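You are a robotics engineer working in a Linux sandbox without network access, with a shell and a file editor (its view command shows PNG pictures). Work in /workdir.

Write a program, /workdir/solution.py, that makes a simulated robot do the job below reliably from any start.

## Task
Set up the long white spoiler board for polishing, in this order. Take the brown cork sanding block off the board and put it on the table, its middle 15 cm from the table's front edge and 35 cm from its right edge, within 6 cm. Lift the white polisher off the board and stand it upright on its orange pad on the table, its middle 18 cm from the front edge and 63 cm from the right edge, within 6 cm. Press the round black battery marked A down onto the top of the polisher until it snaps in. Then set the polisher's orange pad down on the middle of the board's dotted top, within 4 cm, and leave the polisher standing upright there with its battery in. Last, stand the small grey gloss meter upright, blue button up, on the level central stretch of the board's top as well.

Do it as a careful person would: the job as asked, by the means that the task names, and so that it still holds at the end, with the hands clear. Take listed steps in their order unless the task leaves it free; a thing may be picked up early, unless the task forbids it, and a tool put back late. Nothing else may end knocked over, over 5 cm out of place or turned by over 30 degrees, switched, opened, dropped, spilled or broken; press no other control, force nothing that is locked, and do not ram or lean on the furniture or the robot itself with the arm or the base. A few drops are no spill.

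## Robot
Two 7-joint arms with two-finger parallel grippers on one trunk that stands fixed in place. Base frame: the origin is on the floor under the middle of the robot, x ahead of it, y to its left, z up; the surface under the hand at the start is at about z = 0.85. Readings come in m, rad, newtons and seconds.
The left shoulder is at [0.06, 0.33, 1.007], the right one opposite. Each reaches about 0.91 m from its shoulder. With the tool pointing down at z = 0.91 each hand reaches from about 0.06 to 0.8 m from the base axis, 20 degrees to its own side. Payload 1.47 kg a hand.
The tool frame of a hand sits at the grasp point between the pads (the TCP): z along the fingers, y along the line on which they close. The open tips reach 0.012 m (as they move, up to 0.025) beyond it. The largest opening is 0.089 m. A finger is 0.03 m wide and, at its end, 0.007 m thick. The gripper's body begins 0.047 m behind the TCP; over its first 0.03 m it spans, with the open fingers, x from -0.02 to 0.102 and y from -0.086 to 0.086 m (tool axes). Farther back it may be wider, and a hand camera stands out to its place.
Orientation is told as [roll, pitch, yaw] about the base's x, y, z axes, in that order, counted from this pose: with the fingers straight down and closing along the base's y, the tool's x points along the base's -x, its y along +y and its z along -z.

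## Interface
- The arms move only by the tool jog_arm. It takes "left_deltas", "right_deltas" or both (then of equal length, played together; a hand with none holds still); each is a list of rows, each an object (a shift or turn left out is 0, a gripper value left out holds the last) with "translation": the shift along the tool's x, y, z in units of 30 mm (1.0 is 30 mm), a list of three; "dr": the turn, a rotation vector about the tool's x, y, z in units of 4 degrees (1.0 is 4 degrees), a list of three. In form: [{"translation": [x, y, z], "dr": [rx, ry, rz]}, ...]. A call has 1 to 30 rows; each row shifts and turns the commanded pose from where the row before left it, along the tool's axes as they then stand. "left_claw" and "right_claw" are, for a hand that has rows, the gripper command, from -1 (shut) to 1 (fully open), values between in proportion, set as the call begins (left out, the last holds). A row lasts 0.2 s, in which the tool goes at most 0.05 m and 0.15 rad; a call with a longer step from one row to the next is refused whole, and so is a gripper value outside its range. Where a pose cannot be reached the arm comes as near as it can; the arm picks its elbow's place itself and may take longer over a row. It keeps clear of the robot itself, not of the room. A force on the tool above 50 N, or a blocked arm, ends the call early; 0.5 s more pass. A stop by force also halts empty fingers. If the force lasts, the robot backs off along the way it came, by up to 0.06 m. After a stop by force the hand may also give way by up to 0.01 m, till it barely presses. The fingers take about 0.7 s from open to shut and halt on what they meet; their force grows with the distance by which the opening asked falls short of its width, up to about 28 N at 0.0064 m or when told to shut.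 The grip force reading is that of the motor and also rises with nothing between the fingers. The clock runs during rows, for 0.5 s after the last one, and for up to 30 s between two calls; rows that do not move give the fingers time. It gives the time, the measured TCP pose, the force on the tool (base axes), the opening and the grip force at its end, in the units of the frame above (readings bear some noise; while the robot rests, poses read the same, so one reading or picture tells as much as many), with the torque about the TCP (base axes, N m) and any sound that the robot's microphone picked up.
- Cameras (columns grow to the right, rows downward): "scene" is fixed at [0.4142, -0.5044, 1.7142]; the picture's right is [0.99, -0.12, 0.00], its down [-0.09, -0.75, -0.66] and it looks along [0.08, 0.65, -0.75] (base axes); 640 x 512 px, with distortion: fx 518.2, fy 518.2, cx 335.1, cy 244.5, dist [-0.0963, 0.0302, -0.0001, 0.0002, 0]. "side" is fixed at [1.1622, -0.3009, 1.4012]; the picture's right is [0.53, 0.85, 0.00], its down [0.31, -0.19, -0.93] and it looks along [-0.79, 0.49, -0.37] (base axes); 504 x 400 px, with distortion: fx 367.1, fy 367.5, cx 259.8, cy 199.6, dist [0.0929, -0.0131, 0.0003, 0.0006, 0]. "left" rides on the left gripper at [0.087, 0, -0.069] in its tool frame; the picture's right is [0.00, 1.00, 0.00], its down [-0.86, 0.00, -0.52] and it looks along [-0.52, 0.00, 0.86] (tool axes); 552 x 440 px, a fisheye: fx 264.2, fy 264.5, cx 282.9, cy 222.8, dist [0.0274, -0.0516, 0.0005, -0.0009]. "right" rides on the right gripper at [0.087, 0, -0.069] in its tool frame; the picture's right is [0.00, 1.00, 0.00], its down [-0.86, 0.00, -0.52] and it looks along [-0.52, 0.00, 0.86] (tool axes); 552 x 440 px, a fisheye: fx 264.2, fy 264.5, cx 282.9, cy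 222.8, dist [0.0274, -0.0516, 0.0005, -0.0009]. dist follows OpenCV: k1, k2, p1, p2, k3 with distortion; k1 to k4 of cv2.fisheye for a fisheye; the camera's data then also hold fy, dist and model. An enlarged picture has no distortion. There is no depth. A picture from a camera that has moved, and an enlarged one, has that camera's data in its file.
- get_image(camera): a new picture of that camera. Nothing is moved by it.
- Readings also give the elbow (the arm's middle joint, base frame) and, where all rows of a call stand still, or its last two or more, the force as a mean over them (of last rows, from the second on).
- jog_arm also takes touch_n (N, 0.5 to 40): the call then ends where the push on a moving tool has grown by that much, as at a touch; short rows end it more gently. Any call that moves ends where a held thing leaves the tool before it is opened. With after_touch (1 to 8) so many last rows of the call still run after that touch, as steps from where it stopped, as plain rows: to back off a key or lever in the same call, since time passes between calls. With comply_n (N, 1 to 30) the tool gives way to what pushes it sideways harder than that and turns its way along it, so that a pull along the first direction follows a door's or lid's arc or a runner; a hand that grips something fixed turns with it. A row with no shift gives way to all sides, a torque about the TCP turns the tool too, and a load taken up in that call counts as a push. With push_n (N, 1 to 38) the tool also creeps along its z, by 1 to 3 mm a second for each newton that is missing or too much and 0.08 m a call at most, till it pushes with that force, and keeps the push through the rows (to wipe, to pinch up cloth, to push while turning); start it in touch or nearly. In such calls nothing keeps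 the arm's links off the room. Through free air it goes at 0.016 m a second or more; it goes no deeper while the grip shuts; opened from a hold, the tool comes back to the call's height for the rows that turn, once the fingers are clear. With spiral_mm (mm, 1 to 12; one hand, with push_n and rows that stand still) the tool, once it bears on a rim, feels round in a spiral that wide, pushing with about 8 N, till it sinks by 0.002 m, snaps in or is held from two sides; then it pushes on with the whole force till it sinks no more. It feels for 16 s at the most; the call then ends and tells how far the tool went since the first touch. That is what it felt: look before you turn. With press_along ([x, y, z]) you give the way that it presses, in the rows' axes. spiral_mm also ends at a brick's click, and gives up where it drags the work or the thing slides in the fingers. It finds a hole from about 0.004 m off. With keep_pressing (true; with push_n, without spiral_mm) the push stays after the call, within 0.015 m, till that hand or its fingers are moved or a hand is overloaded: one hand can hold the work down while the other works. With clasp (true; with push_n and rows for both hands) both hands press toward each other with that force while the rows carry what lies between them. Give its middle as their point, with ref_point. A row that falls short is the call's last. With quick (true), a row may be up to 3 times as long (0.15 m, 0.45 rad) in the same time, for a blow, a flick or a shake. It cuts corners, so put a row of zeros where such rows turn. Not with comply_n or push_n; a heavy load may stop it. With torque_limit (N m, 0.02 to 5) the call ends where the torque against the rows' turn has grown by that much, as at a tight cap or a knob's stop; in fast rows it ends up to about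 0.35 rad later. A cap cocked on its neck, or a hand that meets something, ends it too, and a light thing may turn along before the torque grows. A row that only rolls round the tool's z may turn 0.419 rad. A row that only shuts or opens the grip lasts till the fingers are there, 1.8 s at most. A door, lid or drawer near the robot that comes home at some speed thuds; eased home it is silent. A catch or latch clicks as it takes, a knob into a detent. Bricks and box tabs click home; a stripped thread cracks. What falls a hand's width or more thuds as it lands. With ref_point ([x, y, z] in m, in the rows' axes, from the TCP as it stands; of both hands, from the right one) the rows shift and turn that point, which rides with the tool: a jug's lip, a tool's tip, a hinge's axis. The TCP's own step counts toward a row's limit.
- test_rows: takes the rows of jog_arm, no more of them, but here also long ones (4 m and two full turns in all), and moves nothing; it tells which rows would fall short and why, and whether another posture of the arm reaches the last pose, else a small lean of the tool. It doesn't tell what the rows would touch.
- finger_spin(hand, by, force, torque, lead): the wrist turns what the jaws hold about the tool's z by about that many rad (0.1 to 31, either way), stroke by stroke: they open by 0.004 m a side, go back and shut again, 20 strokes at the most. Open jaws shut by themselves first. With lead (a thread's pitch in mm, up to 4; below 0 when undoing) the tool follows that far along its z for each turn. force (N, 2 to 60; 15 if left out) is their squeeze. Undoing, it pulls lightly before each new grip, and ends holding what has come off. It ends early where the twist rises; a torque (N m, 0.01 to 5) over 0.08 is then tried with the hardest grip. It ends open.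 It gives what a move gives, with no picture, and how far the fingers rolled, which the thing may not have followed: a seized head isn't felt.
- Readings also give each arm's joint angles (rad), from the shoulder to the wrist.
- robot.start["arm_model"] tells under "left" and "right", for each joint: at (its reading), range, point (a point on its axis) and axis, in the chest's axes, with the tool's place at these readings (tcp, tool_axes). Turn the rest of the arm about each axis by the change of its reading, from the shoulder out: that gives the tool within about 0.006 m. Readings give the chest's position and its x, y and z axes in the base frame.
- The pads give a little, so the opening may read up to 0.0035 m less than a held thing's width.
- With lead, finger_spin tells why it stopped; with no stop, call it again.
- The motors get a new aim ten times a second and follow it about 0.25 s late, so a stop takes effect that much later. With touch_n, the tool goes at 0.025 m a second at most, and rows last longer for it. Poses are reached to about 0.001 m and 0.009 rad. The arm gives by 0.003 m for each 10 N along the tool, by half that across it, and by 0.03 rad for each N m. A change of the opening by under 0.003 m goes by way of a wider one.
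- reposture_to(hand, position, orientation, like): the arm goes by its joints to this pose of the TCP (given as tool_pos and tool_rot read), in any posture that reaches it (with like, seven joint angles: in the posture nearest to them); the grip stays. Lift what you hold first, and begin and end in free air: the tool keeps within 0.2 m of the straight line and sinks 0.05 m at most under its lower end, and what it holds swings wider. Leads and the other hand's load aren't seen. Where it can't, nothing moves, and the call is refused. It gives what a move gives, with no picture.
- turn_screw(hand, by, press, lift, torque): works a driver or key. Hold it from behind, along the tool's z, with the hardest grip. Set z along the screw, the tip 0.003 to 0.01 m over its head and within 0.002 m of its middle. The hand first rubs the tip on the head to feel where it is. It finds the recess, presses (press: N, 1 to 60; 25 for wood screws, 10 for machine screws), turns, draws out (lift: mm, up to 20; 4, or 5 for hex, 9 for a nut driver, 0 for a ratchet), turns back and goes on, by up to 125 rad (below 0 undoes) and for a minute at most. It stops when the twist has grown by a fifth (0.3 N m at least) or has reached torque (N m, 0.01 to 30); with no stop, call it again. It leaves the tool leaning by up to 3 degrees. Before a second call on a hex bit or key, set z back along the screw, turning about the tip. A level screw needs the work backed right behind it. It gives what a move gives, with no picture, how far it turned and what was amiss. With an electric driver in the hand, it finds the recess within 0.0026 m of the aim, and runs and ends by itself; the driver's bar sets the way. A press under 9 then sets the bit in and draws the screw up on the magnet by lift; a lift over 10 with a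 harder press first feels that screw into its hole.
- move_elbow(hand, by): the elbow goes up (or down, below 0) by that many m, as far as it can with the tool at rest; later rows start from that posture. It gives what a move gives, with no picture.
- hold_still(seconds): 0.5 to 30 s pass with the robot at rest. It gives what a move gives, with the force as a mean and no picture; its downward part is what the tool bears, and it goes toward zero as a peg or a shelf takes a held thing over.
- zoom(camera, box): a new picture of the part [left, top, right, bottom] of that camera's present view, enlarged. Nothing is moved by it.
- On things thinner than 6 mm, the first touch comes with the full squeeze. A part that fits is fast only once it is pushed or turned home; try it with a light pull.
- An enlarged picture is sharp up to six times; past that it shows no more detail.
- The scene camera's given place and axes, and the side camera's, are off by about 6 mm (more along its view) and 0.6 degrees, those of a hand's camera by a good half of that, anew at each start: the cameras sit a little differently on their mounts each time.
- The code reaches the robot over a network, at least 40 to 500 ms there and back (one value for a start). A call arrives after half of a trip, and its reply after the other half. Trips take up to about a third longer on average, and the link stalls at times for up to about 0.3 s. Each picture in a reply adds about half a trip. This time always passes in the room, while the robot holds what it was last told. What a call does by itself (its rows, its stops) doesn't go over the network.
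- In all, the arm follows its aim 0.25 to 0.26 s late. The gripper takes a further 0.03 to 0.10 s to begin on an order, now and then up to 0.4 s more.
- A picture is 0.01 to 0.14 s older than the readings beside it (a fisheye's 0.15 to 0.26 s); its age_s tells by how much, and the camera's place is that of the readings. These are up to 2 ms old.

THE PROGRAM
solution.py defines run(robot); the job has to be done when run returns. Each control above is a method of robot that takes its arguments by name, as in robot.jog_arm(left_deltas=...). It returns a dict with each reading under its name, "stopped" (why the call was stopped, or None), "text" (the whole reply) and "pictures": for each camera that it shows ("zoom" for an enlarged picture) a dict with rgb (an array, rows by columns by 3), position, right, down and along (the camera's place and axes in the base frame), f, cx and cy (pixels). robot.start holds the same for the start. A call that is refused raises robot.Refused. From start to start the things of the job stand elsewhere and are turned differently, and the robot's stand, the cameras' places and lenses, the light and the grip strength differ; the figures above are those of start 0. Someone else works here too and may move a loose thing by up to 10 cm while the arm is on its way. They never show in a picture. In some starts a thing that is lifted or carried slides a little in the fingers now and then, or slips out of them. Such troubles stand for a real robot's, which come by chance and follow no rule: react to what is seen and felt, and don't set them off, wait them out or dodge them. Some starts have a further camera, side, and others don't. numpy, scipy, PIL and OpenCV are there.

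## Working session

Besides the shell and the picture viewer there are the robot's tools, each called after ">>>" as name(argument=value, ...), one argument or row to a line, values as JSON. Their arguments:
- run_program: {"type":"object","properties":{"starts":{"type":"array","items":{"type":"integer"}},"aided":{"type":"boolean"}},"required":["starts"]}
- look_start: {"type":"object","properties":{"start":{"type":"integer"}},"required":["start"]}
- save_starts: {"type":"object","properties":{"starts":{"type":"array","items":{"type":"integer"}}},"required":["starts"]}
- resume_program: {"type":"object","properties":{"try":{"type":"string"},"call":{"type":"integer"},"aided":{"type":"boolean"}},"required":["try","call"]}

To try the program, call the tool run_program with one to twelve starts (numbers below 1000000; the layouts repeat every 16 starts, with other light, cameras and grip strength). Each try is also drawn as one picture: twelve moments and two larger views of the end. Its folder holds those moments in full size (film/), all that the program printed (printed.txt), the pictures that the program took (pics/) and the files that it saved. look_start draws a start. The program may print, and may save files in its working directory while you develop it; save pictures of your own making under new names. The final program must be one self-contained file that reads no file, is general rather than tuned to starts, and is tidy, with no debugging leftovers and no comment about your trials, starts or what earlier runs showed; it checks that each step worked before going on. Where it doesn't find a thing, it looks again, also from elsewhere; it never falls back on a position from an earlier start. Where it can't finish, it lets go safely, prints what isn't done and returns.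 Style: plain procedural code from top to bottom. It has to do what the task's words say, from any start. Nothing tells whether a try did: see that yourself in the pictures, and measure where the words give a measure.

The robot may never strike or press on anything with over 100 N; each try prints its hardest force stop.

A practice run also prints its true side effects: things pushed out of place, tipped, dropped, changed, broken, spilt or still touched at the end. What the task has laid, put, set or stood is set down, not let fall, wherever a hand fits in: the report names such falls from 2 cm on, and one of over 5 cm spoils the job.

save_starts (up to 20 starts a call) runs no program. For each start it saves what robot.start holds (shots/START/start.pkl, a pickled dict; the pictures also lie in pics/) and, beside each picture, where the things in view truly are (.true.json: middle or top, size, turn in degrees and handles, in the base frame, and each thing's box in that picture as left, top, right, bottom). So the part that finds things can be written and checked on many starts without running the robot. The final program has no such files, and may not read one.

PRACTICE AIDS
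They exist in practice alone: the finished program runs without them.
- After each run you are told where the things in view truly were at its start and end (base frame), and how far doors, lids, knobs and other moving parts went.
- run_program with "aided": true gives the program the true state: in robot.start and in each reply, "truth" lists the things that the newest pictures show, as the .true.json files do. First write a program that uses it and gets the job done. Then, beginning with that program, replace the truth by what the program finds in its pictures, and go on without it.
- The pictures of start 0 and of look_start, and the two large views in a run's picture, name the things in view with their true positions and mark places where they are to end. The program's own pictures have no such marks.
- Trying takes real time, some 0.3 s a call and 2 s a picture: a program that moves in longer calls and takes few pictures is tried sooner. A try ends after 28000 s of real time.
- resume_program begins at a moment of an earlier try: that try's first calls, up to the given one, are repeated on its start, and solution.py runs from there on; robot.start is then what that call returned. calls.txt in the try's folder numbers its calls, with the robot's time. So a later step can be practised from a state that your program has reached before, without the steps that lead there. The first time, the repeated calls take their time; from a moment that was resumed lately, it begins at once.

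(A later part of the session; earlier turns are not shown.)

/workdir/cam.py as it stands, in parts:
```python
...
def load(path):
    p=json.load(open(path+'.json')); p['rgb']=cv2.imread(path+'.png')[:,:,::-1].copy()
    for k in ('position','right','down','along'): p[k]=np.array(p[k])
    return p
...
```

```bash
cd /workdir && sed -n 420,830p solution.py
```

```text
# ---------------------------------------------------------------- seeing

def ramp(values, low, high):
    return np.clip((values - low) / (high - low), 0, 1)


def colour_maps(rgb):
    """How much each pixel looks like each material, with the table taken as white."""
    rgb = cv2.GaussianBlur(rgb.astype(np.float32), (0, 0), 0.7)
    logs = np.log(rgb + 10)
    light, peak = logs.mean(axis=2), rgb.max(axis=2)
    usable = (peak > 30) & (peak < 250)
    tones = logs - np.median(logs[usable & (light >= np.median(light[usable]))], axis=0)
    red, yellow = tones[..., 0] - tones[..., 1], tones[..., 1] - tones[..., 2]
    return {"light": tones.mean(axis=2),
            "cork": ramp(red + yellow, 0.08, 0.36) * ramp(yellow, 0.75, 0.55) * ramp(red, 0.6, 0.4),
            "orange": ramp(yellow, 0.2, 0.7),
            "red": ramp(red, 0.3, 0.8),
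            "black": ramp(np.exp(tones.max(axis=2)), 1.0, 0.35),
            "grey": 2 * ramp(yellow, -0.03, 0.09) * ramp(yellow, 0.25, 0.14) * ramp(peak, 254, 244),
            "blue": ramp(-red - yellow, 0.12, 0.5)}


def view_of(hand, picture):
    axes = np.array([picture["right"], picture["down"], picture["along"]]).T
    return {"hand": hand, "lens": picture, "maps": colour_maps(picture["rgb"]),
            "given": (np.array(picture["position"]), axes / np.linalg.norm(axes, axis=0))}


def camera_of(view, error):
    """The camera's place and axes, put right by the error (shift and turn) of its mount."""
    place, axes = view["given"]
    return place + axes @ error[:3], axes @ Rotation.from_rotvec(error[3:]).as_matrix()


def look_up(w, view, colour, points):
    """A colour map's values at a table of points; not a number outside the fisheye's picture."""
    place, axes = camera_of(view, w["mounts"][view["hand"]])
    lens, local = view["lens"], (points - place) @ axes
    off_axis = np.hypot(local[..., 0], local[..., 1]) + 1e-9
    angle = np.arctan2(off_axis, local[..., 2])
    scale = angle * np.polyval([*lens["dist"][::-1], 1], angle ** 2) / off_axis
    columns = np.where(angle < FIELD_OF_VIEW, lens["cx"] + lens["f"] * scale * local[..., 0], -10)
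    rows = lens["cy"] + lens["fy"] * scale * local[..., 1]
    return cv2.remap(view["maps"][colour], columns.astype(np.float32), rows.astype(np.float32),
                     cv2.INTER_LINEAR, borderValue=np.nan)


def level_grid(xs, ys, z):
    return np.stack(np.broadcast_arrays(xs[:, None], ys, z), axis=-1)


def smoothed(image, sigma):
    """A blur that leaves out what is not in view."""
    seen = np.isfinite(image).astype(np.float32)
    return cv2.GaussianBlur(np.nan_to_num(image), (0, 0), sigma) / (cv2.GaussianBlur(seen, (0, 0), sigma) + 1e-3)


def peaks_of(image, spacing, least):
    """Rows and columns of an image's local peaks, highest first."""
    rows, columns = np.nonzero((image >= cv2.dilate(image, np.ones((spacing, spacing)))) & (image > least))
    order = np.argsort(-image[rows, columns])
    return rows[order], columns[order]


def find_table(w, view):
    """The table's front right corner and its yaw, from the steps in brightness at its two edges."""
    def edge(origin, across, along, span):
        offsets = np.arange(0, 0.6, 0.002)
        points = origin + offsets[:, None, None] * across + np.arange(*span, 0.005)[:, None] * along
        light = np.minimum(look_up(w, view, "light", points), 0)
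        steps = np.clip(np.nan_to_num(light[4:] - light[:-4]), 0, 0.3) * (light[4:] > -0.6)
        beyond = np.nan_to_num(light[np.minimum(np.arange(4, len(light)) + 12, len(light) - 1)], nan=-1) > -0.6
        strength = (steps * beyond).mean(axis=1) / 0.3
        return strength.max(), origin + across * offsets[2 + np.argmax(strength)]

    found = []
    for yaw in np.radians(np.arange(-12, 12.1, 0.5)):
        ahead, left = heading(yaw), heading(yaw + np.pi / 2)
        front, point = edge(TABLE_Z * UP, ahead, left, (-0.35, 0.15))
        side, corner = edge(point - 0.85 * left, left, ahead, (0.02, 0.22))
        found.append((2 * front + side, min(front, side), corner, yaw))
    _, weaker, corner, yaw = max(found, key=lambda entry: entry[0])
    return {"at": corner, "yaw": yaw} if weaker > 0.4 else None


def find_dots(w, view):
    """Small dark spots on white, as points at the height of the board's top."""
    points = level_grid(np.arange(0.4, 1.0, 0.001), np.arange(-0.5, 0.9, 0.001), TABLE_Z + BOARD_HEIGHT)
    light = look_up(w, view, "light", points)
    depth = smoothed(light, 7) - smoothed(light, 2.5)
    circle = np.array([np.round(13 * heading(angle)) for angle in np.arange(16) * np.pi / 8], dtype=int)
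    dots = []
    for row, column in zip(*peaks_of(depth[15:-15, 15:-15], 15, 0.04)):
        row, column = row + 15, column + 15
        ring = light[row + circle[:, 0], column + circle[:, 1]]
        if ring.min() > -0.3 and np.ptp(ring) < 1.5 * depth[row, column]:
            patch = np.s_[row - 4:row + 5, column - 4:column + 5]
            weights = np.maximum(depth[patch] - 0.6 * depth[row, column], 0)
            dots.append(np.average(points[patch].reshape(-1, 3), axis=0, weights=weights.ravel()))
    return np.reshape(dots, (-1, 3))


def find_board(w, view):
    """The middle of the board's top, from the long strip of dots on it."""
    local = local_to(w["table"], find_dots(w, view))
    if len(local) < 12:
        return None
    for axis, extent in enumerate((0.145, 0.84)):
        within = np.abs(local[:, axis] - local[:, axis, None] - extent / 2) < extent / 2 + 1e-6
        local = local[within[np.argmax(within.sum(axis=1))]]
    if len(local) < 12 or (np.ptp(local[:, :2], axis=0) < [0.11, 0.75]).any():
        return None
    along = (local[:, 1].min() + local[:, 1].max()) / 2
    central = local[np.argsort(np.abs(local[:, 1] - along))[:10], 0]
    at = point_in(w["table"], (central.min() + central.max()) / 2, along) + BOARD_HEIGHT * UP
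    # The board's ends droop, so a view from far to one side misplaces them.
    return {"at": at, "yaw": w["table"]["yaw"]} if abs(at[1] - view["given"][0][1]) < 0.2 else None


def calibrate(w, views):
    """Work out how each camera sits on its mount, by making the views agree on the board's level dots."""
    dots = [find_dots(w, view) for view in views]
    dots = [found[(np.abs(local_to(w["board"], found)[:, :2]) < [0.085, 0.315]).all(axis=1)] for found in dots]
    pairs = [(a, b, *np.nonzero(cdist(dots[a], dots[b]) < 0.022))
             for a, b in itertools.combinations(range(len(views)), 2)]

    def misfit(errors):
        moved = []
        for view, points in zip(views, dots):
            place, axes = camera_of(view, errors[:6] if view["hand"] == "left" else errors[6:])
            rays = (points - view["given"][0]) @ view["given"][1] @ axes.T
            moved.append(place + rays * (points[:, 2:] - place[2]) / rays[:, 2:])
        apart = [(moved[a][i] - moved[b][j])[:, :2].ravel() / 0.0005 for a, b, i, j in pairs]
        return np.concatenate([*apart, errors / np.tile([0.003, 0.003, 0.005, 0.005, 0.005, 0.005], 2)])

    errors = least_squares(misfit, np.zeros(12), loss="soft_l1", f_scale=2, x_scale=0.004).x
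    w["mounts"] = {"left": errors[:6], "right": errors[6:]}


def edges_of(length, width, ahead, low, high, covered=""):
    """Points on the edges of an upright box or cylinder, each with its tangent, its faces' normals and its way out.

    An end that another part covers has no face, so only the near half of its rim counts.
    """
    if length == width:
        corners = np.array([width / 2 * heading(a) for a in np.arange(40) * np.pi / 20])
    else:
        corners = np.array([[x * length / 2, y * width / 2, 0] for x, y in ((1, 1), (-1, 1), (-1, -1), (1, -1))])
    sides = np.roll(corners, -1, axis=0) - corners
    normals = np.cross(sides, UP) / np.linalg.norm(sides, axis=1, keepdims=True)
    edges = []
    for corner, side, normal, before in zip(corners + [ahead, 0, 0], sides, normals, np.roll(normals, 1, axis=0)):
        for z, way, other, bare in ((low, side, -UP, "low" not in covered), (high, side, UP, "high" not in covered),
                                    (low, (high - low) * UP, before, True)):
            count = int(np.linalg.norm(way) / 0.006) + 1
            places = [corner + z * UP + way * (i + 0.5) / count for i in range(count)]
            edges += [[place, way / count, normal, other * bare, other + normal * bare] for place in places]
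    return np.array(edges).transpose(1, 0, 2)


def outline_contrast(w, view, model, poses, band):
    """For poses [x, y, z, yaw] that lie close together: how well the outlines part their colours from the rest."""
    middle = poses.mean(axis=0)
    eye = (view["given"][0] - middle[:3]) @ yawed(middle[3])
    turns = Rotation.from_euler("z", poses[:, 3]).as_matrix().transpose(0, 2, 1)
    total = np.zeros(len(poses))
    for colour, weight, width, edges in model:
        facing = ((edges[0] - eye) * edges[2:4]).sum(axis=2) < 0
        if (facing[0] == facing[1]).all():
            continue
        places, tangents, _, _, ways_out = edges[:, facing[0] != facing[1]]
        distances = np.linalg.norm(places - eye, axis=1, keepdims=True)
        across = np.cross(places - eye, tangents)
        shown = np.linalg.norm(across, axis=1, keepdims=True) + 1e-12
        across *= np.sign((across * ways_out).sum(axis=1, keepdims=True)) / shown
        across *= np.clip(band, 1.5 * distances / view["lens"]["f"], 0.35 * width)
        inside, outside = (look_up(w, view, colour, poses[:, None, :3] + beside @ turns)
                           for beside in (places - across, places + across))
        contrast = np.nan_to_num(5 * np.abs(inside - outside) if colour == "light" else inside - outside).clip(-0.3, 1)
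        total += weight * np.average(contrast, axis=1, weights=(shown / distances ** 2)[:, 0])
    return total


def fit_outline(w, view, model, pose, spread, turning, rounds):
    """Shift and turn a pose over its support to the best fit nearby. Gives its contrast and the pose."""
    random = np.random.default_rng(0)
    scatter = np.diag([spread, spread, 0, spread * turning]) ** 2
    for _ in range(rounds):
        poses = random.multivariate_normal(pose, scatter, 150)
        contrast = outline_contrast(w, view, model, poses, 0.7 * np.sqrt(scatter[0, 0] + scatter[1, 1]))
        best = poses[np.argsort(-contrast)[:15]]
        pose, scatter = best.mean(axis=0), 0.25 * scatter + np.cov(best.T)
    return outline_contrast(w, view, model, pose[None], 0.003 if rounds > 3 else 0.007)[0], pose


def model_of(parts):
    return [(colour, weight, part[1], edges_of(*part)) for colour, weight, part in parts]


def support_under(w, points):
    """The height that a thing at these points would rest at; not a number off the table."""
    over_table = (local_to(w["table"], points)[..., :2] > 0).all(axis=-1)
    deep, along, _ = np.moveaxis(local_to(w["board"], points), -1, 0)
    over_board = (deep > board_lip(along)) & (deep < 0.085) & (np.abs(along) < 0.45)
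    return np.where(over_board, w["board"]["at"][2], np.where(over_table, TABLE_Z, np.nan))


def mark_contrast(w, view, battery_foot):
    """How much brighter than the black around it the letter on a battery's top is."""
    span = np.arange(-0.014, 0.0141, 0.001)
    light = look_up(w, view, "light", battery_foot + level_grid(span, span, SIZES["battery"][2]))
    return np.ptp(np.percentile(np.nan_to_num(light, nan=-3), [30, 92]))


def fit_near(w, view, name, pose, spread=0.006, rounds=9):
    length, width = PARTS[name][-1][2][:2]
    return fit_outline(w, view, model_of(PARTS[name]), pose, spread, 0 if length == width else 20, rounds)


def locate(w, view, name, last=None):
    """The contrast and the pose of a thing in the view, or None.

    It is sought where it was last, and at blobs of its first part's colour on the table and the board,
    but not where the view only grazes them.
    """
    colour, _, (length, width, ahead, low, high, *_) = PARTS[name][0]
    blobs = []
    for z in (TABLE_Z, w["board"]["at"][2]):
        points = level_grid(np.arange(0.15, 0.9, 0.004), np.arange(-0.6, 0.8, 0.004), z + (low + 3 * high) / 4)
        image = look_up(w, view, colour, points)
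        blob = smoothed(image, width / 0.016) - smoothed(image, length / 0.005)
        eye = view["given"][0]
        in_range = np.linalg.norm((points - eye)[..., :2], axis=-1) < 0.15 + 1.2 * (eye[2] - z)
        blob *= in_range & (support_under(w, points) == z)
        blobs += [(blob[i, j], *points[i, j, :2], z) for i, j in zip(*peaks_of(blob.astype(np.float32), 11, 0.1))]
    yaws = np.arange(16) * np.pi / 8 if name in LONG_THINGS else [0]
    seeds = [np.r_[place - ahead * heading(yaw), yaw] for _, *place in sorted(blobs, reverse=True)[:4] for yaw in yaws]
    rough = sorted((fit_near(w, view, name, seed, min(0.02, width / 4), 2) for seed in seeds), key=lambda fit: -fit[0])
    poses = [pose for _, pose in rough[:3]] + ([np.r_[last["at"], last["yaw"]]] if last else [])
    fits = [fit_near(w, view, name, pose) for pose in poses]
    fits = [(contrast, pose) for contrast, pose in fits if contrast > LEAST_CONTRAST[name]
            and (name != "battery" or mark_contrast(w, view, pose[:3]) > 0.3)]
    return max(fits, key=lambda fit: fit[0], default=None)


def switch_bearing(w, views):
    """Which way the polisher's red switch faces, or None where no view shows it."""
    bearings = np.radians(np.arange(0, 360, 3))
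    outward = np.array([heading(bearing) for bearing in bearings])
    axis = w["things"]["polisher"]["at"] + SWITCH_HEIGHT * UP
    points = axis + 0.039 * outward[:, None] + np.linspace(-0.006, 0.006, 5)[:, None] * UP
    redness = np.zeros(len(bearings))
    for view in views:
        toward = (view["given"][0] - axis) * [1, 1, 0]
        facing = outward @ toward > 0.4 * np.linalg.norm(toward)
        redness = np.fmax(redness, look_up(w, view, "red", points).mean(axis=1) * facing)
    if redness.max() < 0.4:
        return None
    x, y, _ = np.maximum(redness - 0.5 * redness.max(), 0) @ outward
    return np.arctan2(y, x)


# ---------------------------------------------------------------- looking about

def take_view(w, hand):
    w["now"] = w["robot"].hold_still(seconds=0.5)
    return view_of(hand, w["robot"].get_image(camera=hand)["pictures"][hand])


def look_from(w, hand, x, y, z, pitch):
    poses = [[x, y, z, 0, pitch, yaw] for yaw in (0, 0.3, -0.3, 0.6, -0.6)]
    travel_to_any(w, hand, poses, np.abs(poses)[:, 5])
    return take_view(w, hand)


def look_at(w, hand, point, distance, facing, pitch=0.0):
    """A view of the point, with the hand's yaw and pitch as near to those given as the arm allows."""
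    poses = np.array([[0, 0, 0, 0, tilt, facing + turn] for tilt in (-0.55, -0.3, 0, 0.3, 0.55)
                      for turn in np.radians(range(-150, 181, 30))])
    poses[:, :3] = point - axes_of(poses) @ (CAMERA_PLACE + distance * np.array([-0.3, 0, 0.95]))
    travel_to_any(w, hand, poses, 2 * np.abs(poses[:, 4] - pitch) + 2 * np.abs(poses[:, 5] - facing))
    return take_view(w, hand)


def notice(w, views, name):
    """Bring a thing's place up to date from the view that shows it best; tells whether any does."""
    key = "polisher" if name == "cup" else name
    fits = [fit for view in views if (fit := locate(w, view, name, w["things"].get(key)))]
    if fits:
        pose = max(fits, key=lambda fit: fit[0])[1]
        thing = {"yaw": 0.0, "size": SIZES[key], **w["things"].get(key, {}), "at": pose[:3]}
        w["things"][key] = {**thing, "yaw": pose[3]} if name in LONG_THINGS else thing
    return bool(fits)


def map_room(w, views):
    """Find the table, the board and the things; tells whether all that stands tall is known."""
    for name, finder in (("table", find_table), ("board", find_board)):
        found = next((frame for view in views if (frame := finder(w, view))), w.get(name))
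        if found is None:
            return False
        w[name] = found
    for name in SIZES:
        notice(w, views, name)
    return "polisher" in w["things"]


def survey(w):
    """Look the room over from high up, then from behind the board to put the cameras right."""
    views = []
    for lookout in LOOKOUTS:
        views.append(look_from(w, *lookout))
        if len(views) > 1 and map_room(w, views):
            break
    else:
        raise Unfinished("the table, the board or the polisher is not to be seen")
    w["mapped"] = True
    for hand, along in (("right", -0.3), ("left", 0.08)):
        park(w, OTHER[hand])
        views.append(look_at(w, hand, point_in(w["board"], -0.03, along), 0.28, np.pi, 0.3))
    calibrate(w, views)
    map_room(w, views)
    # The polisher's yaw is the way to come at it for the pads to miss its switch and the dial beside it.
    # A switch that no view shows is on the far side.
    w["things"]["polisher"]["yaw"] = (switch_bearing(w, views) or 0.0) + np.radians(30)


def search(w, hand, name):
    """Look for a thing round its last place, then all over the table and the board."""
    last = [w["things"][name]["at"]] if name in w["things"] else []
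    places = [(hand, point, facing) for point in last for facing in (0, np.pi / 2, -np.pi / 2)]
    for side in (hand, OTHER[hand]):
        places += [(side, point_in(w["table"], 0.17, 0.63 + SIDE[side] * along), 0) for along in (0.05, 0.35)]
        places += [(side, point_in(w["board"], 0, SIDE[side] * 0.17), 0)]
    for side, point, facing in places:
        park(w, OTHER[side])
        if notice(w, [look_at(w, side, point, 0.4, facing)], name):
            park(w, OTHER[hand])
            return
    raise Unfinished(f"the {name} is not to be seen standing on the table or the board")


def find(w, hand, name):
    if not notice(w, [take_view(w, hand)], name):
        search(w, hand, name)


# ---------------------------------------------------------------- choosing grasps

def grasps_for(name, thing, rough):
    """Grasp poses, their costs, and the opening to come with. Rough ones only serve to shift the thing."""
    width = GRIP_WIDTHS[name]
    if name == "polisher":
        turns = np.radians(np.arange(-20, 21, 5))
        poses = [[*(thing["at"] + SWITCH_HEIGHT * UP - 0.002 * heading(yaw)), 0, np.radians(-75), yaw]
                 for yaw in thing["yaw"] + turns]
        return poses, 2 * np.abs(turns), FULL_OPENING
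    yaws = thing["yaw"] + np.radians(range(0, 360, 30 if name == "battery" else 180))
    if name == "battery" and not rough:
        place = thing["at"] + (SPIGOT + 0.003 + tip_reach(width)) * UP
        return [[*place, 0, 0, yaw] for yaw in yaws], np.zeros(len(yaws)), FULL_OPENING
    alongs = [0] if name == "battery" else np.linspace(-1, 1, 5) * (0.036 if rough else 0.02)
    opening, tips = (0.052, (0.022, 0.033, 0.044)) if name == "meter" else (FULL_OPENING, (0.006,))
    # Far off, the hand may have to meet the block askew or rolled; the closing jaws then square it up.
    skews, rolls = np.radians([(0, -20, 20), (0, -10, 10)] if name == "block" else [(0,), (0,)])
    pitches = np.radians([0, -15, 15, -30, 30, -42, 42])
    poses, costs = [], []
    for yaw, skew, roll, pitch, along, tip in itertools.product(yaws, skews, rolls, pitches, alongs, tips):
        height = tip + tip_reach(width) * np.cos(pitch) + 0.015 * abs(np.sin(pitch)) + width / 2 * abs(np.sin(roll))
        place = thing["at"] + height * UP + along * heading(yaw) + 0.01 * np.sin(pitch) * heading(yaw + skew)
        poses.append([*place, roll, pitch, yaw + skew])
        costs.append(0.8 * abs(pitch) + 2 * abs(skew) + 14 * abs(roll) + 40 * abs(along) + 45 * (tip - tips[0]))
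    return poses, costs, opening


def way_to_grasp(name, grasp):
    """The waypoints from in front of a thing to the grasp."""
    if name == "polisher":
        return [shifted(backed_off(grasp, 0.075), 0.01 * UP), shifted(backed_off(grasp, 0.05), 0.007 * UP), grasp]
    return [shifted(backed_off(grasp, 0.04), 0.045 * UP), backed_off(grasp, 0.03), grasp]


def way_up(w, thing, grasp):
    """The waypoints of a lift. A thing close before the board is first drawn out from under the lip."""
    local = local_to(w["board"], outline_points(thing))
    under = (local[:, 0] - board_lip(local[:, 1])).max() + 0.025 if local[:, 2].min() < -0.05 else 0
    out = -max(under, 0) * heading(w["board"]["yaw"])
    return [shifted(grasp, 0.003 * UP), shifted(grasp, 0.005 * UP + out), shifted(grasp, HOVER * UP + out)]


def way_to_release(name, release, into_cup):
    """The waypoints of setting a thing down: from above, down, and away without it.

    The way into the polisher's cup begins to one side, from where the camera looks past the battery.
    """
    above = shifted(release, HOVER * UP)
    aside = [shifted(above, -0.065 * axes_of(release)[..., 0])] if into_cup else []
    return [*aside, above, *way_to_grasp(name, release)[::-1]]


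def moved_with(pose, thing, spot):
    """Where a pose of the hand goes when the thing goes to the spot."""
    turn = spot["yaw"] - thing["yaw"]
    return np.array([*(spot["at"] + yawed(turn) @ (pose[:3] - thing["at"])), *pose[3:5], pose[5] + turn])


def spots_round(frame, middle, radius, yaws):
    """Spots within a radius of a middle that is given in the table's or the board's frame."""
    offsets = [np.zeros(3)] + [r * heading(a) for r in (radius / 2, radius) for a in np.arange(8) * np.pi / 4]
```

```bash
cd /workdir && sed -n 830,1224p solution.py
```

```text
    offsets = [np.zeros(3)] + [r * heading(a) for r in (radius / 2, radius) for a in np.arange(8) * np.pi / 4]
    return [{"at": point_in(frame, *middle) + offset, "yaw": frame["yaw"] + yaw, "cost": 40 * np.linalg.norm(offset)}
            for offset in offsets for yaw in np.radians(yaws)]


def open_ground(w, hand):
    return spots_round(w["table"], (0.2, 0.67 + 0.15 * SIDE[hand]), 0.08, range(0, 360, 45))


def spots_in_cup(w):
    at = w["things"]["polisher"]["at"] + (SIZES["polisher"][2] - SPIGOT) * UP
    return [{"at": at, "yaw": yaw, "cost": 0} for yaw in np.radians(range(0, 360, 30))]


def is_over_cup(w, name, at):
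    return name == "battery" and np.linalg.norm((at - w["things"]["polisher"]["at"])[:2]) < 0.02


def rank_releases(w, hand, hold, joints, spots):
    """Releases at those of the spots that have room for the thing and the hand, best first.

    Each is given as (cost, first waypoint, pose of release, posture on arrival).
    """
    name, thing = hold["name"], hold["thing"]
    into_cup = is_over_cup(w, name, spots[0]["at"])
    without = (name, "polisher") if into_cup else (name,)
    poses, costs = [], []
    for spot in spots:
        points = outline_points({**thing, **spot})
        gaps = [gap_to_thing(other, points).min() for key, other in w["things"].items() if key not in without]
        if min(gaps + [1]) > 0.012:
            poses.append(moved_with(hold["grasp"], thing, spot))
            costs.append(spot["cost"] + 30 * (0.05 - min(gaps + [0.05])))
    if not poses:
        return []
    ranked = rank_poses(w, hand, joints, poses, costs, lambda p: way_to_release(name, p, into_cup),
                        hand_balls(hold["opening"]), without)
    return [(cost, way_to_release(name, pose, into_cup)[0], pose, posture) for cost, pose, posture in ranked[:6]]


def plan_grasp(w, hand, name, spots, rough):
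    """The best hold from which the thing can be carried to one of the spots, or None."""
    thing = w["things"][name]
    poses, costs, opening = grasps_for(name, thing, rough)
    ranked = rank_poses(w, hand, POINTING_AHEAD if name == "polisher" else POINTING_DOWN, poses, costs,
                        lambda p: way_to_grasp(name, p), hand_balls(opening))
    plans, tried = [], set()
    for cost, grasp, posture in ranked:
        kind = tuple(grasp[4:].round(2))
        if kind in tried or sum(plan[0] < cost for plan in plans) >= 3:
            continue
        tried.add(kind)
        hold = {"name": name, "thing": thing, "grasp": grasp, "posture": posture, "opening": opening}
        way = np.stack(way_to_grasp(name, grasp) + way_up(w, thing, grasp))
        trail, margins, _ = simulate(w, hand, posture, way[None], None, steps=3)
        if margins.min() > 0.1:
            for more, above, _, last in rank_releases(w, hand, hold, trail[0, -1], spots)[:1]:
                plans.append((cost + more, hold, way, trail[0, -1], above, last))
    emptied = {**w, "things": {key: other for key, other in w["things"].items() if key != name}}
    for _, hold, way, lifted, above, last in sorted(plans, key=lambda plan: plan[0])[:6]:
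        balls = np.vstack([hand_balls(GRIP_WIDTHS[name]), load_balls(thing, hold["grasp"])])
        if (plan_route(emptied, hand, way[-1], lifted, above, last, balls, level=True) is not None
                and plan_route(w, hand, pose_of(w, hand), joints_of(w, hand), way[0], hold["posture"],
                               hand_balls(opening)) is not None):
            return hold
    return None


# ---------------------------------------------------------------- picking up and setting down

def is_holding(w, hand, name):
    return abs(opening_of(w, hand) - GRIP_WIDTHS[name]) < 0.009 and w["now"][hand + "_gripper_force"] > 5


def has_moved(before, after):
    return np.linalg.norm(after["at"] - before["at"]) > 0.012 or abs(wrap(after["yaw"] - before["yaw"], np.pi)) > 0.15


def stays_put(w, view, name):
    thing = w["things"][name]
    contrast, pose = fit_near(w, view, name, np.r_[thing["at"], thing["yaw"]])
    return contrast > 0.17 and not has_moved(thing, {"at": pose[:3], "yaw": pose[3]})


def close_in(w, hand, hold):
    """Bring the open fingers round the thing, watching and feeling for it; tells whether they got there.

    The views from very near are poor, so what they doubt is settled by another look from the first waypoint.
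    """
    name, planned = hold["name"], hold["thing"]
    for watchful in (True, False):
        find(w, hand, name)
        thing = w["things"][name]
        turn = wrap(thing["yaw"] - planned["yaw"], np.pi)
        way = way_to_grasp(name, moved_with(hold["grasp"], planned, {**thing, "yaw": planned["yaw"] + turn}))
        if has_moved(planned, thing) or np.linalg.norm(pose_of(w, hand)[:3] - way[0][:3]) > 0.03:
            return False
        settle_at(w, hand, way[0])
        for count, pose in enumerate(way[1:], 1):
            slide_to(w, hand, pose, 0.004, touch_n=2.5 if name == "polisher" else 4)
            held_up = np.linalg.norm(pose_of(w, hand)[:3] - pose[:3]) > 0.005
            if held_up or watchful and not stays_put(w, take_view(w, hand), name):
                for back in way[:count][::-1]:
                    slide_to(w, hand, back, 0.012)
                break
        else:
            if name == "battery":
                settle_at(w, hand, way[-1])
            return True
    return False


def let_go(w, hand, hold):
    """Open the fingers and draw them clear, and note where the thing has been left."""
    pose = pose_of(w, hand)
    turn = pose[5] - hold["grasp"][5]
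    at = pose[:3] - yawed(turn) @ (hold["grasp"][:3] - hold["thing"]["at"])
    at[2] = np.fmax(support_under(w, at), TABLE_Z)
    if is_over_cup(w, hold["name"], at):
        at = spots_in_cup(w)[0]["at"]
    w["things"][hold["name"]] = {**hold["thing"], "at": at, "yaw": hold["thing"]["yaw"] + turn}
    set_opening(w, hand, hold["opening"])
    w["held"] = None
    for back in way_to_grasp(hold["name"], pose)[1::-1]:
        slide_to(w, hand, back, 0.012)


def is_lost(w, hand, hold):
    """Tells whether the thing has left the fingers. If so, it is found again."""
    if is_holding(w, hand, hold["name"]):
        return False
    print(f"The {hold['name']} is not in the fingers; looking for it again.")
    let_go(w, hand, hold)
    find(w, hand, hold["name"])
    return True


def pick_up(w, hand, hold):
    """Grip the thing as planned and lift it, unless it has slipped into the cup; tells whether it is in the hand."""
    name = hold["name"]
    set_opening(w, hand, hold["opening"])
    if not travel(w, hand, way_to_grasp(name, hold["grasp"])[0], hold["posture"]) or not close_in(w, hand, hold):
        return False
    hold.update(grasp=pose_of(w, hand), thing=w["things"].pop(name))
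    if name == "block":
        hold["thing"]["yaw"] = hold["grasp"][5]
    w["held"] = (hand, hold)
    set_opening(w, hand, 0)
    if is_holding(w, hand, name) and not is_over_cup(w, name, hold["thing"]["at"]):
        rows = rows_through(pose_of(w, hand), np.stack(way_up(w, hold["thing"], hold["grasp"])), 0.005)
        jog(w, hand, rows, touch_n=WEIGHTS[name] + 6)
    return not is_lost(w, hand, hold)


def carry(w, hand, hold, spots):
    """Bring the held thing over one of the spots. Gives the pose to release it at, or None."""
    for _, above, release, posture in rank_releases(w, hand, hold, joints_of(w, hand), spots):
        arrived = travel(w, hand, above, posture, load_balls(hold["thing"], hold["grasp"]))
        if not is_holding(w, hand, hold["name"]):
            break
        if arrived:
            return release
    return None


def set_down(w, hand, hold, spots):
    """Stand the held thing at one of the spots, or else back where it came from; tells whether it was kept hold of."""
    name = hold["name"]
    for choice in (spots, [{**hold["thing"], "cost": 0}]):
        release = carry(w, hand, hold, choice)
        landed = release is not None and slide_to(w, hand, shifted(release, -0.02 * UP), 0.002,
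                                                  touch_n=WEIGHTS[name] + 3)
        if is_lost(w, hand, hold):
            return False
        if landed:
            let_go(w, hand, hold)
            find(w, hand, name)
            return True
    raise Unfinished(f"there is no way to set the {name} down")


def way_to_nudge(start, ahead, inward):
    """The waypoints of a push: down to the start, up to the thing's end, along and outward, and away."""
    end = shifted(start, 0.065 * ahead - 0.035 * inward)
    clear = shifted(end, -0.02 * ahead)
    return [shifted(backed_off(start, 0.07), 0.05 * UP), backed_off(start, 0.05), start, shifted(start, 0.018 * ahead),
            end, backed_off(clear, 0.01), shifted(backed_off(clear, 0.07), 0.05 * UP)]


def nudge(w, hand, name):
    """Push one end of a long thing out from the board, to make room for a finger behind it; tells if it could."""
    thing = w["things"][name]
    length, width, height = thing["size"]
    inward = heading(thing["yaw"] + np.pi / 2)
    inward *= np.sign(inward @ heading(w["board"]["yaw"]))
    choices = []
    for ahead in (heading(thing["yaw"]), -heading(thing["yaw"])):
        behind = thing["at"] - (length / 2 + 0.03) * ahead + 0.005 * inward
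        starts = []
        for lean, skew in itertools.product(np.radians([45, 35]), np.radians([35, 45])):
            x, y, _ = inward * np.cos(skew) + ahead * np.sin(skew)
            tip = behind + (0.009 + 0.015 * np.sin(lean)) * UP
            starts += [backed_off(np.array([*tip, 0, pitch, np.arctan2(y, x) + turn]), tip_reach(0))
                       for pitch, turn in ((-lean, 0), (lean, np.pi))]
        far_end = thing["at"] + (length / 2 + 0.047) * ahead + np.outer([-width, width], inward) / 2 + height * UP
        cost = 100 * max(0.03 - gap_to_room(w, far_end, (name,)).min(), 0)
        ranked = rank_poses(w, hand, POINTING_DOWN, starts, np.full(len(starts), cost),
                            lambda p: way_to_nudge(p, ahead, inward), hand_balls(0), (name,))
        choices += [(cost, way_to_nudge(start, ahead, inward), posture) for cost, start, posture in ranked[:3]]
    set_opening(w, hand, 0)
    for _, way, posture in sorted(choices, key=lambda choice: choice[0]):
        if travel(w, hand, way[0], posture):
            find(w, hand, name)
            if not has_moved(thing, w["things"][name]):
                for count in range(1, 5):
                    if slide_to(w, hand, way[count], 0.004, touch_n=8):
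                        break
                for pose in way[5:] if count == 4 else way[count - 1::-1]:
                    slide_to(w, hand, pose)
                search(w, hand, name)
            return True
    return False


def take(w, hands, name, spots):
    """Pick the thing up with a hand that can bring it to one of the spots. Gives the hand and the hold.

    A thing that stands too awkwardly for that is first shifted to open ground.
    """
    hand, other = hands
    for _ in range(12):
        park(w, other)
        if name not in w["things"]:
            search(w, hand, name)
        thing = w["things"][name]
        if hold := plan_grasp(w, hand, name, spots, rough=False):
            if pick_up(w, hand, hold):
                return hand, hold
        elif hold := plan_grasp(w, hand, name, open_ground(w, hand), rough=True):
            if pick_up(w, hand, hold):
                set_down(w, hand, hold, open_ground(w, hand))
        elif name not in LONG_THINGS or not nudge(w, hand, name):
            search(w, hand, name)
            if not has_moved(thing, w["things"][name]):
                hand, other = other, hand
    raise Unfinished(f"the {name} could not be picked up")


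# ---------------------------------------------------------------- the job

def stands_at(w, name, goal):
    if name not in w["things"]:
        return False
    off = local_to(goal["frame"], w["things"][name]["at"]) - [*goal["middle"], 0]
    return abs(off[2]) < 0.01 and np.linalg.norm(off[:2] / goal["within"]) < 1


def bring(w, hands, name, goal):
    """Move a thing till it has been set down and is seen standing at its goal."""
    for _ in range(6):
        hand, hold = take(w, hands, name, goal["spots"])
        if set_down(w, hand, hold, goal["spots"]) and stands_at(w, name, goal):
            return
    raise Unfinished(f"the {name} does not come to stand at its place")


def line_up(w, hand, hold):
    """Bring the held battery over the cup as it is seen from above. Gives the pose of its seat, or None."""
    for _ in range(3):
        before = w["things"]["polisher"]
        release = carry(w, hand, hold, spots_in_cup(w))
        if release is None or not notice(w, [take_view(w, hand)], "cup"):
            return None
        if not has_moved(before, w["things"]["polisher"]):
            seat = shifted(release, w["things"]["polisher"]["at"] - before["at"])
            slide_to(w, hand, shifted(seat, HOVER * UP))
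            slide_to(w, hand, shifted(seat, 0.025 * UP), 0.006)
            settle_at(w, hand, shifted(seat, 0.025 * UP))
            return seat if is_holding(w, hand, "battery") else None
    return None


def is_fast(w, hand):
    """Pull lightly on the battery, by less than the polisher weighs; tells whether it holds."""
    start = pose_of(w, hand)
    for _ in range(12):
        jog(w, hand, rows_through(start, shifted(start, 0.003 * UP), 0.003) + [{}] * 3)
        if w["now"][hand + "_mean force"][2] < -5:
            return True
        if pose_of(w, hand)[2] > start[2] + 0.014:
            break
    return False


def press_in(w, hand, seat):
    """Lower the battery into the cup and press it home; tells whether it has snapped in."""
    for feeling in ({}, {"spiral_mm": 4}):
        if not slide_to(w, hand, shifted(seat, -0.01 * UP), 0.001, touch_n=3) or not is_holding(w, hand, "battery"):
            return False
        jog(w, hand, [{}] * 8, push_n=20, **feeling)
        if is_fast(w, hand):
            jog(w, hand, [{}] * 5, push_n=1)
            return True
    return False


def fit_battery(w):
    for _ in range(5):
        hand, hold = take(w, ("left", "right"), "battery", spots_in_cup(w))
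        seat = hold["grasp"] if is_over_cup(w, "battery", hold["thing"]["at"]) else line_up(w, hand, hold)
        if seat is not None and press_in(w, hand, seat):
            let_go(w, hand, hold)
            del w["things"]["battery"]
            w["things"]["polisher"]["size"] = np.add(SIZES["polisher"], (SIZES["battery"][2] - SPIGOT) * UP)
            return
        if not is_lost(w, hand, hold):
            if seat is not None:
                slide_to(w, hand, shifted(seat, HOVER * UP), 0.006)
            set_down(w, hand, hold, open_ground(w, hand))
        find(w, hand, "polisher")
    raise Unfinished("the battery does not snap in")


def goal_round(frame, middle, tolerance, radius, yaws):
    return {"frame": frame, "middle": middle, "within": tolerance - 0.01,
            "spots": spots_round(frame, middle, radius, yaws)}


def meter_goal(w):
    """Lengthwise on the level stretch, clear of the polisher in its middle."""
    spots = [{"at": point_in(w["board"], ahead, side * along), "yaw": w["board"]["yaw"] + np.radians(yaw + flip),
              "cost": 20 * abs(ahead) + 10 * abs(along - 0.16) + (90 - yaw) / 40 + side}
             for ahead, side, along, yaw, flip in itertools.product(
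                 (0, -0.012), (-1, 1), (0.14, 0.16, 0.18), (90, 70, 50), (0, 180))]
    return {"frame": w["board"], "middle": (0, 0), "within": (0.055, 0.23), "spots": spots}


def check_all(w, goals):
    """Look the finished work over, and put right what no longer stands at its goal."""
    views = [look_from(w, *lookout) for lookout in LOOKOUTS[:2]]
    for name, (hands, goal) in goals.items():
        if not notice(w, views, name):
            search(w, hands[0], name)
    battery_foot = spots_in_cup(w)[0]["at"]
    if max(mark_contrast(w, view, battery_foot) for view in views) < 0.3:
        raise Unfinished("the battery is not to be seen on the polisher")
    for name, (hands, goal) in goals.items():
        if not stands_at(w, name, goal):
            bring(w, hands, name, goal)


def give_up(w):
    """Lower whatever is held till it rests, let go of it and draw the arms back."""
    if w["held"]:
        hand, hold = w["held"]
        if is_holding(w, hand, hold["name"]):
            drop = pose_of(w, hand)[2] - hold["grasp"][2] + hold["thing"]["at"][2] - TABLE_Z + 0.01
            slide_to(w, hand, shifted(pose_of(w, hand), -drop * UP), 0.003, touch_n=WEIGHTS[hold["name"]] + 3)
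        let_go(w, hand, hold)
    for hand in SIDE:
        park(w, hand)


def run(robot):
    w = {"robot": robot, "now": robot.start, "arms": robot.start["arm_model"], "mapped": False,
         "mounts": {hand: np.zeros(6) for hand in SIDE}, "things": {}, "held": None}
    left_first, right_first = ("left", "right"), ("right", "left")
    to_do = ["block on the table", "polisher on the table", "battery in the polisher",
             "polisher on the board", "meter on the board", "last check"]
    try:
        survey(w)
        block_goal = goal_round(w["table"], (0.15, 0.35), 0.06, 0.035, range(0, 360, 45))
        bring(w, left_first, "block", block_goal)
        to_do.pop(0)
        bring(w, left_first, "polisher", goal_round(w["table"], (0.18, 0.63), 0.06, 0.035, range(-60, 16, 15)))
        to_do.pop(0)
        fit_battery(w)
        to_do.pop(0)
        polisher_goal = goal_round(w["board"], (0, 0), 0.04, 0.01, range(-45, 31, 15))
        bring(w, left_first, "polisher", polisher_goal)
        to_do.pop(0)
        bring(w, right_first, "meter", meter_goal(w))
        to_do.pop(0)
        check_all(w, {"meter": (right_first, meter_goal(w)), "block": (left_first, block_goal),
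                      "polisher": (left_first, polisher_goal)})
        to_do.pop(0)
        for hand in SIDE:
            park(w, hand)
        print("The board is set up for polishing.")
    except (Unfinished, robot.Refused) as trouble:
        print(f"Stopped: {trouble}. Not done: {', '.join(to_do) or 'drawing the arms back'}.")
        try:
            give_up(w)
        except (Unfinished, robot.Refused) as trouble:
            print(f"The arms stay where they are: {trouble}.")
```

View /workdir/runs/026_start1009/film.png

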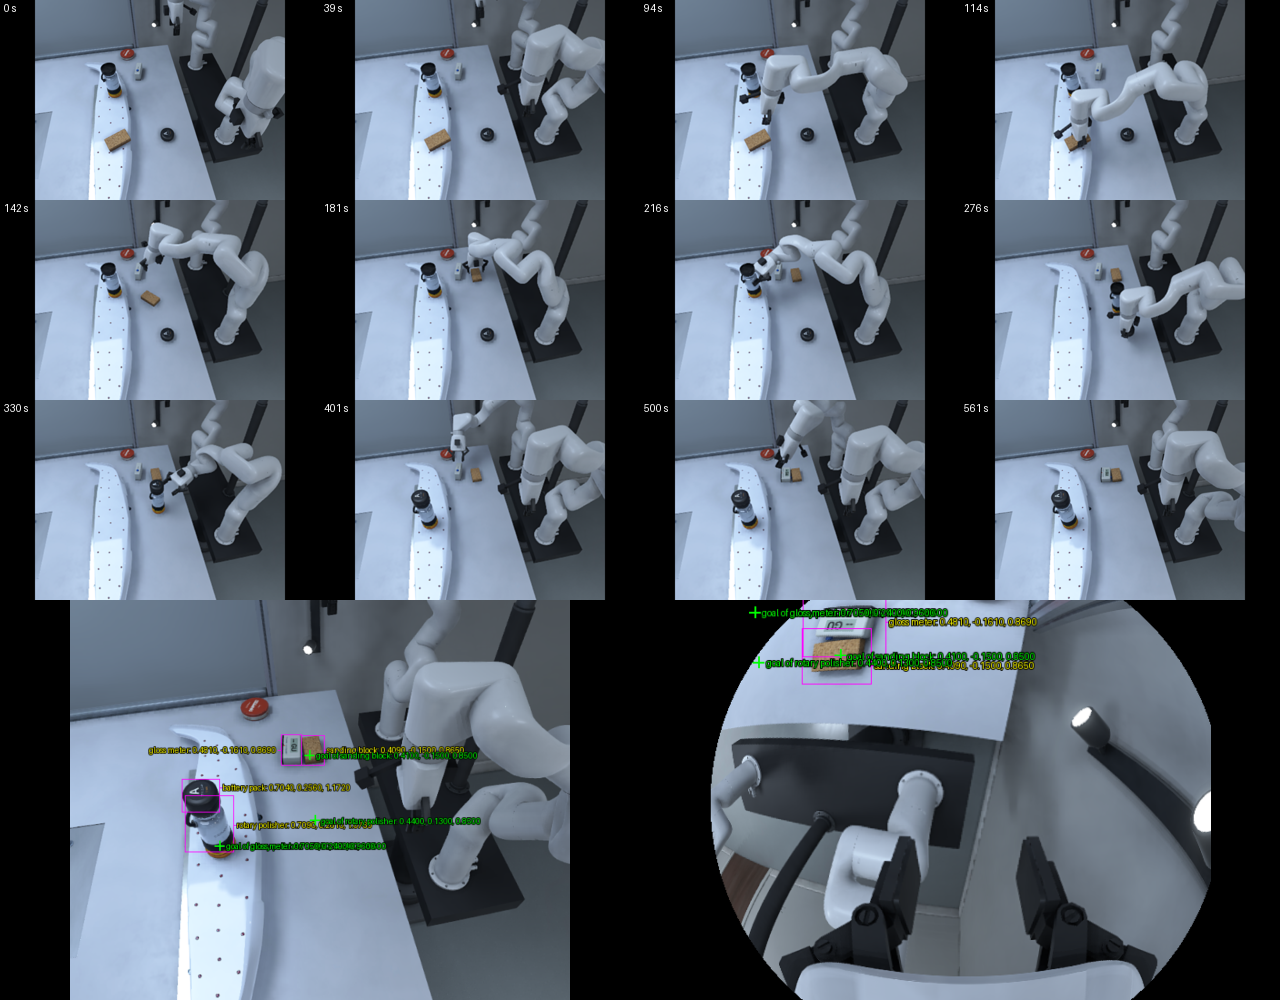

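```bash
cd /workdir && ls runs/026_start1009 runs/026_start1009/pics | head -80 && cat runs/026_start1009/printed.txt && sed -n 150,200p runs/026_start1009/calls.txt | cut -c1-260
```

```text
runs/026_start1009:
calls.txt
film
film.png
pics
printed.txt
solution.py

runs/026_start1009/pics:
000_left.json
000_left.png
000_right.json
000_right.png
000_scene.json
000_scene.png
000_side.json
000_side.png
003_right.json
003_right.png
009_left.json
009_left.png
016_right.json
016_right.png
022_left.json
022_left.png
029_left.json
029_left.png
034_left.json
034_left.png
037_left.json
037_left.png
050_left.json
050_left.png
056_left.json
056_left.png
061_left.json
061_left.png
065_left.json
065_left.png
078_left.json
078_left.png
084_left.json
084_left.png
090_left.json
090_left.png
093_left.json
093_left.png
106_left.json
106_left.png
113_left.json
113_left.png
118_left.json
118_left.png
121_left.json
121_left.png
128_left.json
128_left.png
152_left.json
152_left.png
155_left.json
155_left.png
158_left.json
158_left.png
170_left.json
170_left.png
178_right.json
178_right.png
184_right.json
184_right.png
187_right.json
187_right.png
198_right.json
198_right.png
203_right.json
203_right.png
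207_right.json
207_right.png
211_right.json
211_right.png
214_right.json
The block is not in the fingers; looking for it again.
The meter is not in the fingers; looking for it again.
Stopped: the meter is not to be seen standing on the table or the board. Not done: meter on the board, last check.
150 401.2 s jog_arm
151 402.4 s jog_arm
152 405.9 s jog_arm
153 407.2 s hold_still
154 407.5 s get_image
155 410.5 s jog_arm
156 411.7 s hold_still
157 412.0 s get_image
158 413.9 s jog_arm
159 415.3 s jog_arm
160 418.3 s jog_arm
161 422.1 s jog_arm
162 423.6 s jog_arm
163 425.0 s jog_arm
164 426.8 s jog_arm
165 428.9 s jog_arm
166 430.2 s hold_still
167 430.5 s get_image
168 441.4 s jog_arm
169 446.5 s jog_arm
170 447.8 s hold_still
171 448.1 s get_image
172 459.3 s jog_arm
173 462.3 s jog_arm
174 463.6 s hold_still
175 463.8 s get_image
176 474.5 s jog_arm
177 475.7 s hold_still
178 476.0 s get_image
179 483.0 s jog_arm
180 484.2 s hold_still
181 484.5 s get_image
182 491.7 s jog_arm
183 493.0 s hold_still
184 493.3 s get_image
185 500.2 s jog_arm
186 501.5 s hold_still
187 501.8 s get_image
188 512.6 s jog_arm
189 520.1 s jog_arm
190 521.4 s hold_still
191 521.6 s get_image
192 530.6 s jog_arm
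193 531.9 s hold_still
194 532.1 s get_image
195 543.7 s jog_arm
196 549.9 s jog_arm
197 551.2 s hold_still
198 551.5 s get_image
199 561.1 s jog_arm
```

```bash
cd /workdir && ls runs/026_start1009/pics | tail -24 | tr '\n' ' '; python - <<'E'
import json,glob
from PIL import Image
fs=['187_right','198_right','203_right','207_right','211_right','214_right']
ims=[Image.open(f'runs/026_start1009/pics/{f}.png') for f in fs]
for f in fs:
    j=json.load(open(f'runs/026_start1009/pics/{f}.json'))
    print(f,{k:j[k] for k in j if k in('position','along','right')})
W,H=ims[0].size
m=Image.new('RGB',(W*3,H*2))
for i,im in enumerate(ims): m.paste(im,((i%3)*W,(i//3)*H))
m.save('m.png')
E
cat build.sh; cat src/z_dev.py; cat resume.py; ls
```

```text
184_right.json 184_right.png 187_right.json 187_right.png 198_right.json 198_right.png 203_right.json 203_right.png 207_right.json 207_right.png 211_right.json 211_right.png 214_right.json 214_right.png 217_right.json 217_right.png 221_right.json 221_right.png 225_left.json 225_left.png 229_left.json 229_left.png 233_left.json 233_left.png 187_right {'position': [0.5004, -0.2994, 0.8934], 'right': [-0.9745, 0.224, -0.0002], 'along': [0.2142, 0.9313, -0.2946]}
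198_right {'position': [0.5397, -0.2638, 1.104], 'right': [-0.9553, 0.2957, 0.0024], 'along': [0.2821, 0.9138, -0.2923]}
203_right {'position': [0.3546, -0.1252, 1.1769], 'right': [0.0037, 1.0, -0.0025], 'along': [0.7464, -0.0044, -0.6654]}
207_right {'position': [0.5823, -0.2446, 1.2307], 'right': [-1.0, -0.0043, -0.0003], 'along': [-0.002, 0.5156, -0.8568]}
211_right {'position': [0.5819, -0.0059, 1.2302], 'right': [1.0, -0.0039, -0.002], 'along': [-0.0037, -0.515, -0.8572]}
214_right {'position': [0.308, 0.0794, 1.2293], 'right': [-0.0022, 1.0, -0.006], 'along': [0.5144, -0.004, -0.8576]}
#!/bin/sh
cd /workdir
cat src/a_head.py src/b_plan.py src/c_move.py src/d_see.py src/d_look.py src/e_job.py > solution.py
[ "$1" = dev ] && cat src/z_dev.py >> solution.py
python -c "import solution" && wc -l solution.py


# ================= DEV HOOKS
import pickle, time
_N = {"block": "sanding block", "meter": "gloss meter", "battery": "battery pack", "polisher": "rotary polisher", "cup": "rotary polisher", "tin": "tin"}
_S = {"n": 0, "truth": None, "tag": ""}
VERBOSE = False
def _true(name):
    T = {t["name"]: t for t in _S["truth"] or []}
    if _N[name] not in T: return None
    t = T[_N[name]]; at = np.array([*t["centre"][:2], t["foot_top_z"][0]]); yaw = np.radians(t["yaw"])
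    if _N[name] == "rotary polisher": at += yawed(yaw) @ np.array([0.0078, 0.0006, -0.031]); yaw = wrap(yaw + np.radians(109))
    return at, yaw, t["tilt"]
def _log(*a):
    open("dev.log", "a").write(" ".join(str(x) for x in a) + "\n")
def take_view(w, hand):
    import sys
    w["now"] = w["robot"].hold_still(seconds=0.5)
    r = w["robot"].get_image(camera=hand)
    _S["truth"] = r.get("truth"); _S["n"] += 1
    tag = sys._getframe(1).f_code.co_name + "-" + sys._getframe(2).f_code.co_name
    now = {k: v for k, v in w["now"].items() if k not in ("pictures", "truth")}
    pickle.dump({"pic": r["pictures"][hand], "truth": r.get("truth"), "tag": tag, "hand": hand, "now": now, "things": w["things"], "board": w.get("board"), "table": w.get("table"), "mounts": w["mounts"], "held": w["held"]}, open("view_%03d_%s.pkl" % (_S["n"], tag), "wb"))
    _log("view", _S["n"], tag, hand, "t=%.0f" % w["now"]["t"], pose_of(w, hand).round(3))
    return view_of(hand, r["pictures"][hand])
def _wrap(name, show):
    f = globals()[name]
    def g(*a, **k):
        r = f(*a, **k); show(r, *a, **k); return r
    globals()[name] = g
def _notice(r, w, views, name):
    key = "polisher" if name == "cup" else name; t = _true(name); th = w["things"].get(key)
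    _log("  notice", name, r, th and th["at"].round(4), th and round(np.degrees(th["yaw"])), "err", None if t is None or not r else ((th["at"] - t[0]) * 1000).round(1), None if t is None or not r else round(np.degrees(wrap(th["yaw"] - t[1], np.pi)), 1), "tilt", t and t[2])
_wrap("notice", _notice)
_wrap("locate", lambda r, w, v, name, last=None: _log("   locate", name, r and round(r[0], 2)))
_wrap("stays_put", lambda r, w, v, name: r or _log("  DOUBT", name))
_wrap("switch_bearing", lambda r, *a: _log("switch", r and np.degrees(r).round(0)))
_wrap("map_room", lambda r, w, v: _log("map", r, *[(w[k]["at"].round(3).tolist(), round(float(np.degrees(w[k]["yaw"])), 1)) for k in ("table", "board") if k in w]))
_wrap("plan_grasp", lambda r, w, hand, name, spots, rough: _log("plan" if r else "NOPLAN", hand, name, 0.036 if rough else 0.02, r and r["grasp"].round(3)))
_wrap("travel", lambda r, w, hand, goal, posture, load=None: r or _log("NOTRAVEL", hand, goal.round(3), w["now"]["stopped"], pose_of(w, hand).round(3)))
_wrap("travel_to_any", lambda r, w, hand, poses, *a, **k: r or _log("NOANY", hand, np.round(poses[0], 2)))
_wrap("jog", lambda r, w, hand, rows, **k: (r or w["now"].get("heard")) and _log("  jog", k, (r or "")[:60], w["now"].get("heard"), pose_of(w, hand)[:3].round(4), w["now"][hand + "_contact_force"], opening_of(w, hand)))
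_wrap("is_fast", lambda r, w, hand: _log("fast" if r else "NOTFAST", pose_of(w, hand)[:3].round(4)))
_wrap("line_up", lambda r, w, hand, hold: _log("seat" if r is not None else "NOSEAT", r is not None and r.round(4)))
_wrap("calibrate", lambda r, w, v: _log("mounts", {h: (m * 1000).round(1).tolist() for h, m in w["mounts"].items()}))
_wrap("mark_contrast", lambda r, w, v, p: p[2] > 1 and _log("mark", round(r, 2)))
np.set_printoptions(suppress=True, precision=4)
_wrap("nudge", lambda r, w, hand, name: _log("NUDGE", name, r, w["things"][name]["at"], round(np.degrees(w["things"][name]["yaw"]))))

_run = run
def run(robot):
    if robot.start["t"] < 1: return _run(robot)
    exec(open("/workdir/resume.py").read(), globals(), {"robot": robot})
import pickle
d=pickle.load(open('/workdir/runs/017_start220/view_012_find-set_down.pkl','rb'))
st=pickle.load(open('/workdir/shots/12/start.pkl','rb'))
w={k:d[k] for k in('board','table','things','mounts')}; w.update(robot=robot,mapped=True,arms=st['arm_model'],now=robot.start,held=None)
spots=[{'at':w['things']['polisher']['at']+.09*heading(np.radians(88)),'yaw':y,'cost':0} for y in np.radians(range(0,360,30))]
hold=plan_grasp(w,'left','battery',spots,True)
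pick_up(w,'left',hold); set_down(w,'left',hold,spots)
_log('==========')
fit_battery(w)
build.sh
c3.txt
cam.py
cover.py
cover2.py
cover3.py
cover4.py
data.py
dots.pkl
dv.py
exp
f1.txt
f2.txt
fake.py
gold.pkl
kin.py
m.png
mont.py
pics
rep.py
resume.py
runs
shots
solution.py
src
start0
t1.py
t10.py
t11.py
t12.py
t13.py
t14.py
t15.py
t16.py
t17.py
t18.py
t19.py
t2.py
t3.py
t4.py
t5.pkl
t5.py
t6.py
t7.py
t8.py
t9.py
truth.py
vis.py
```

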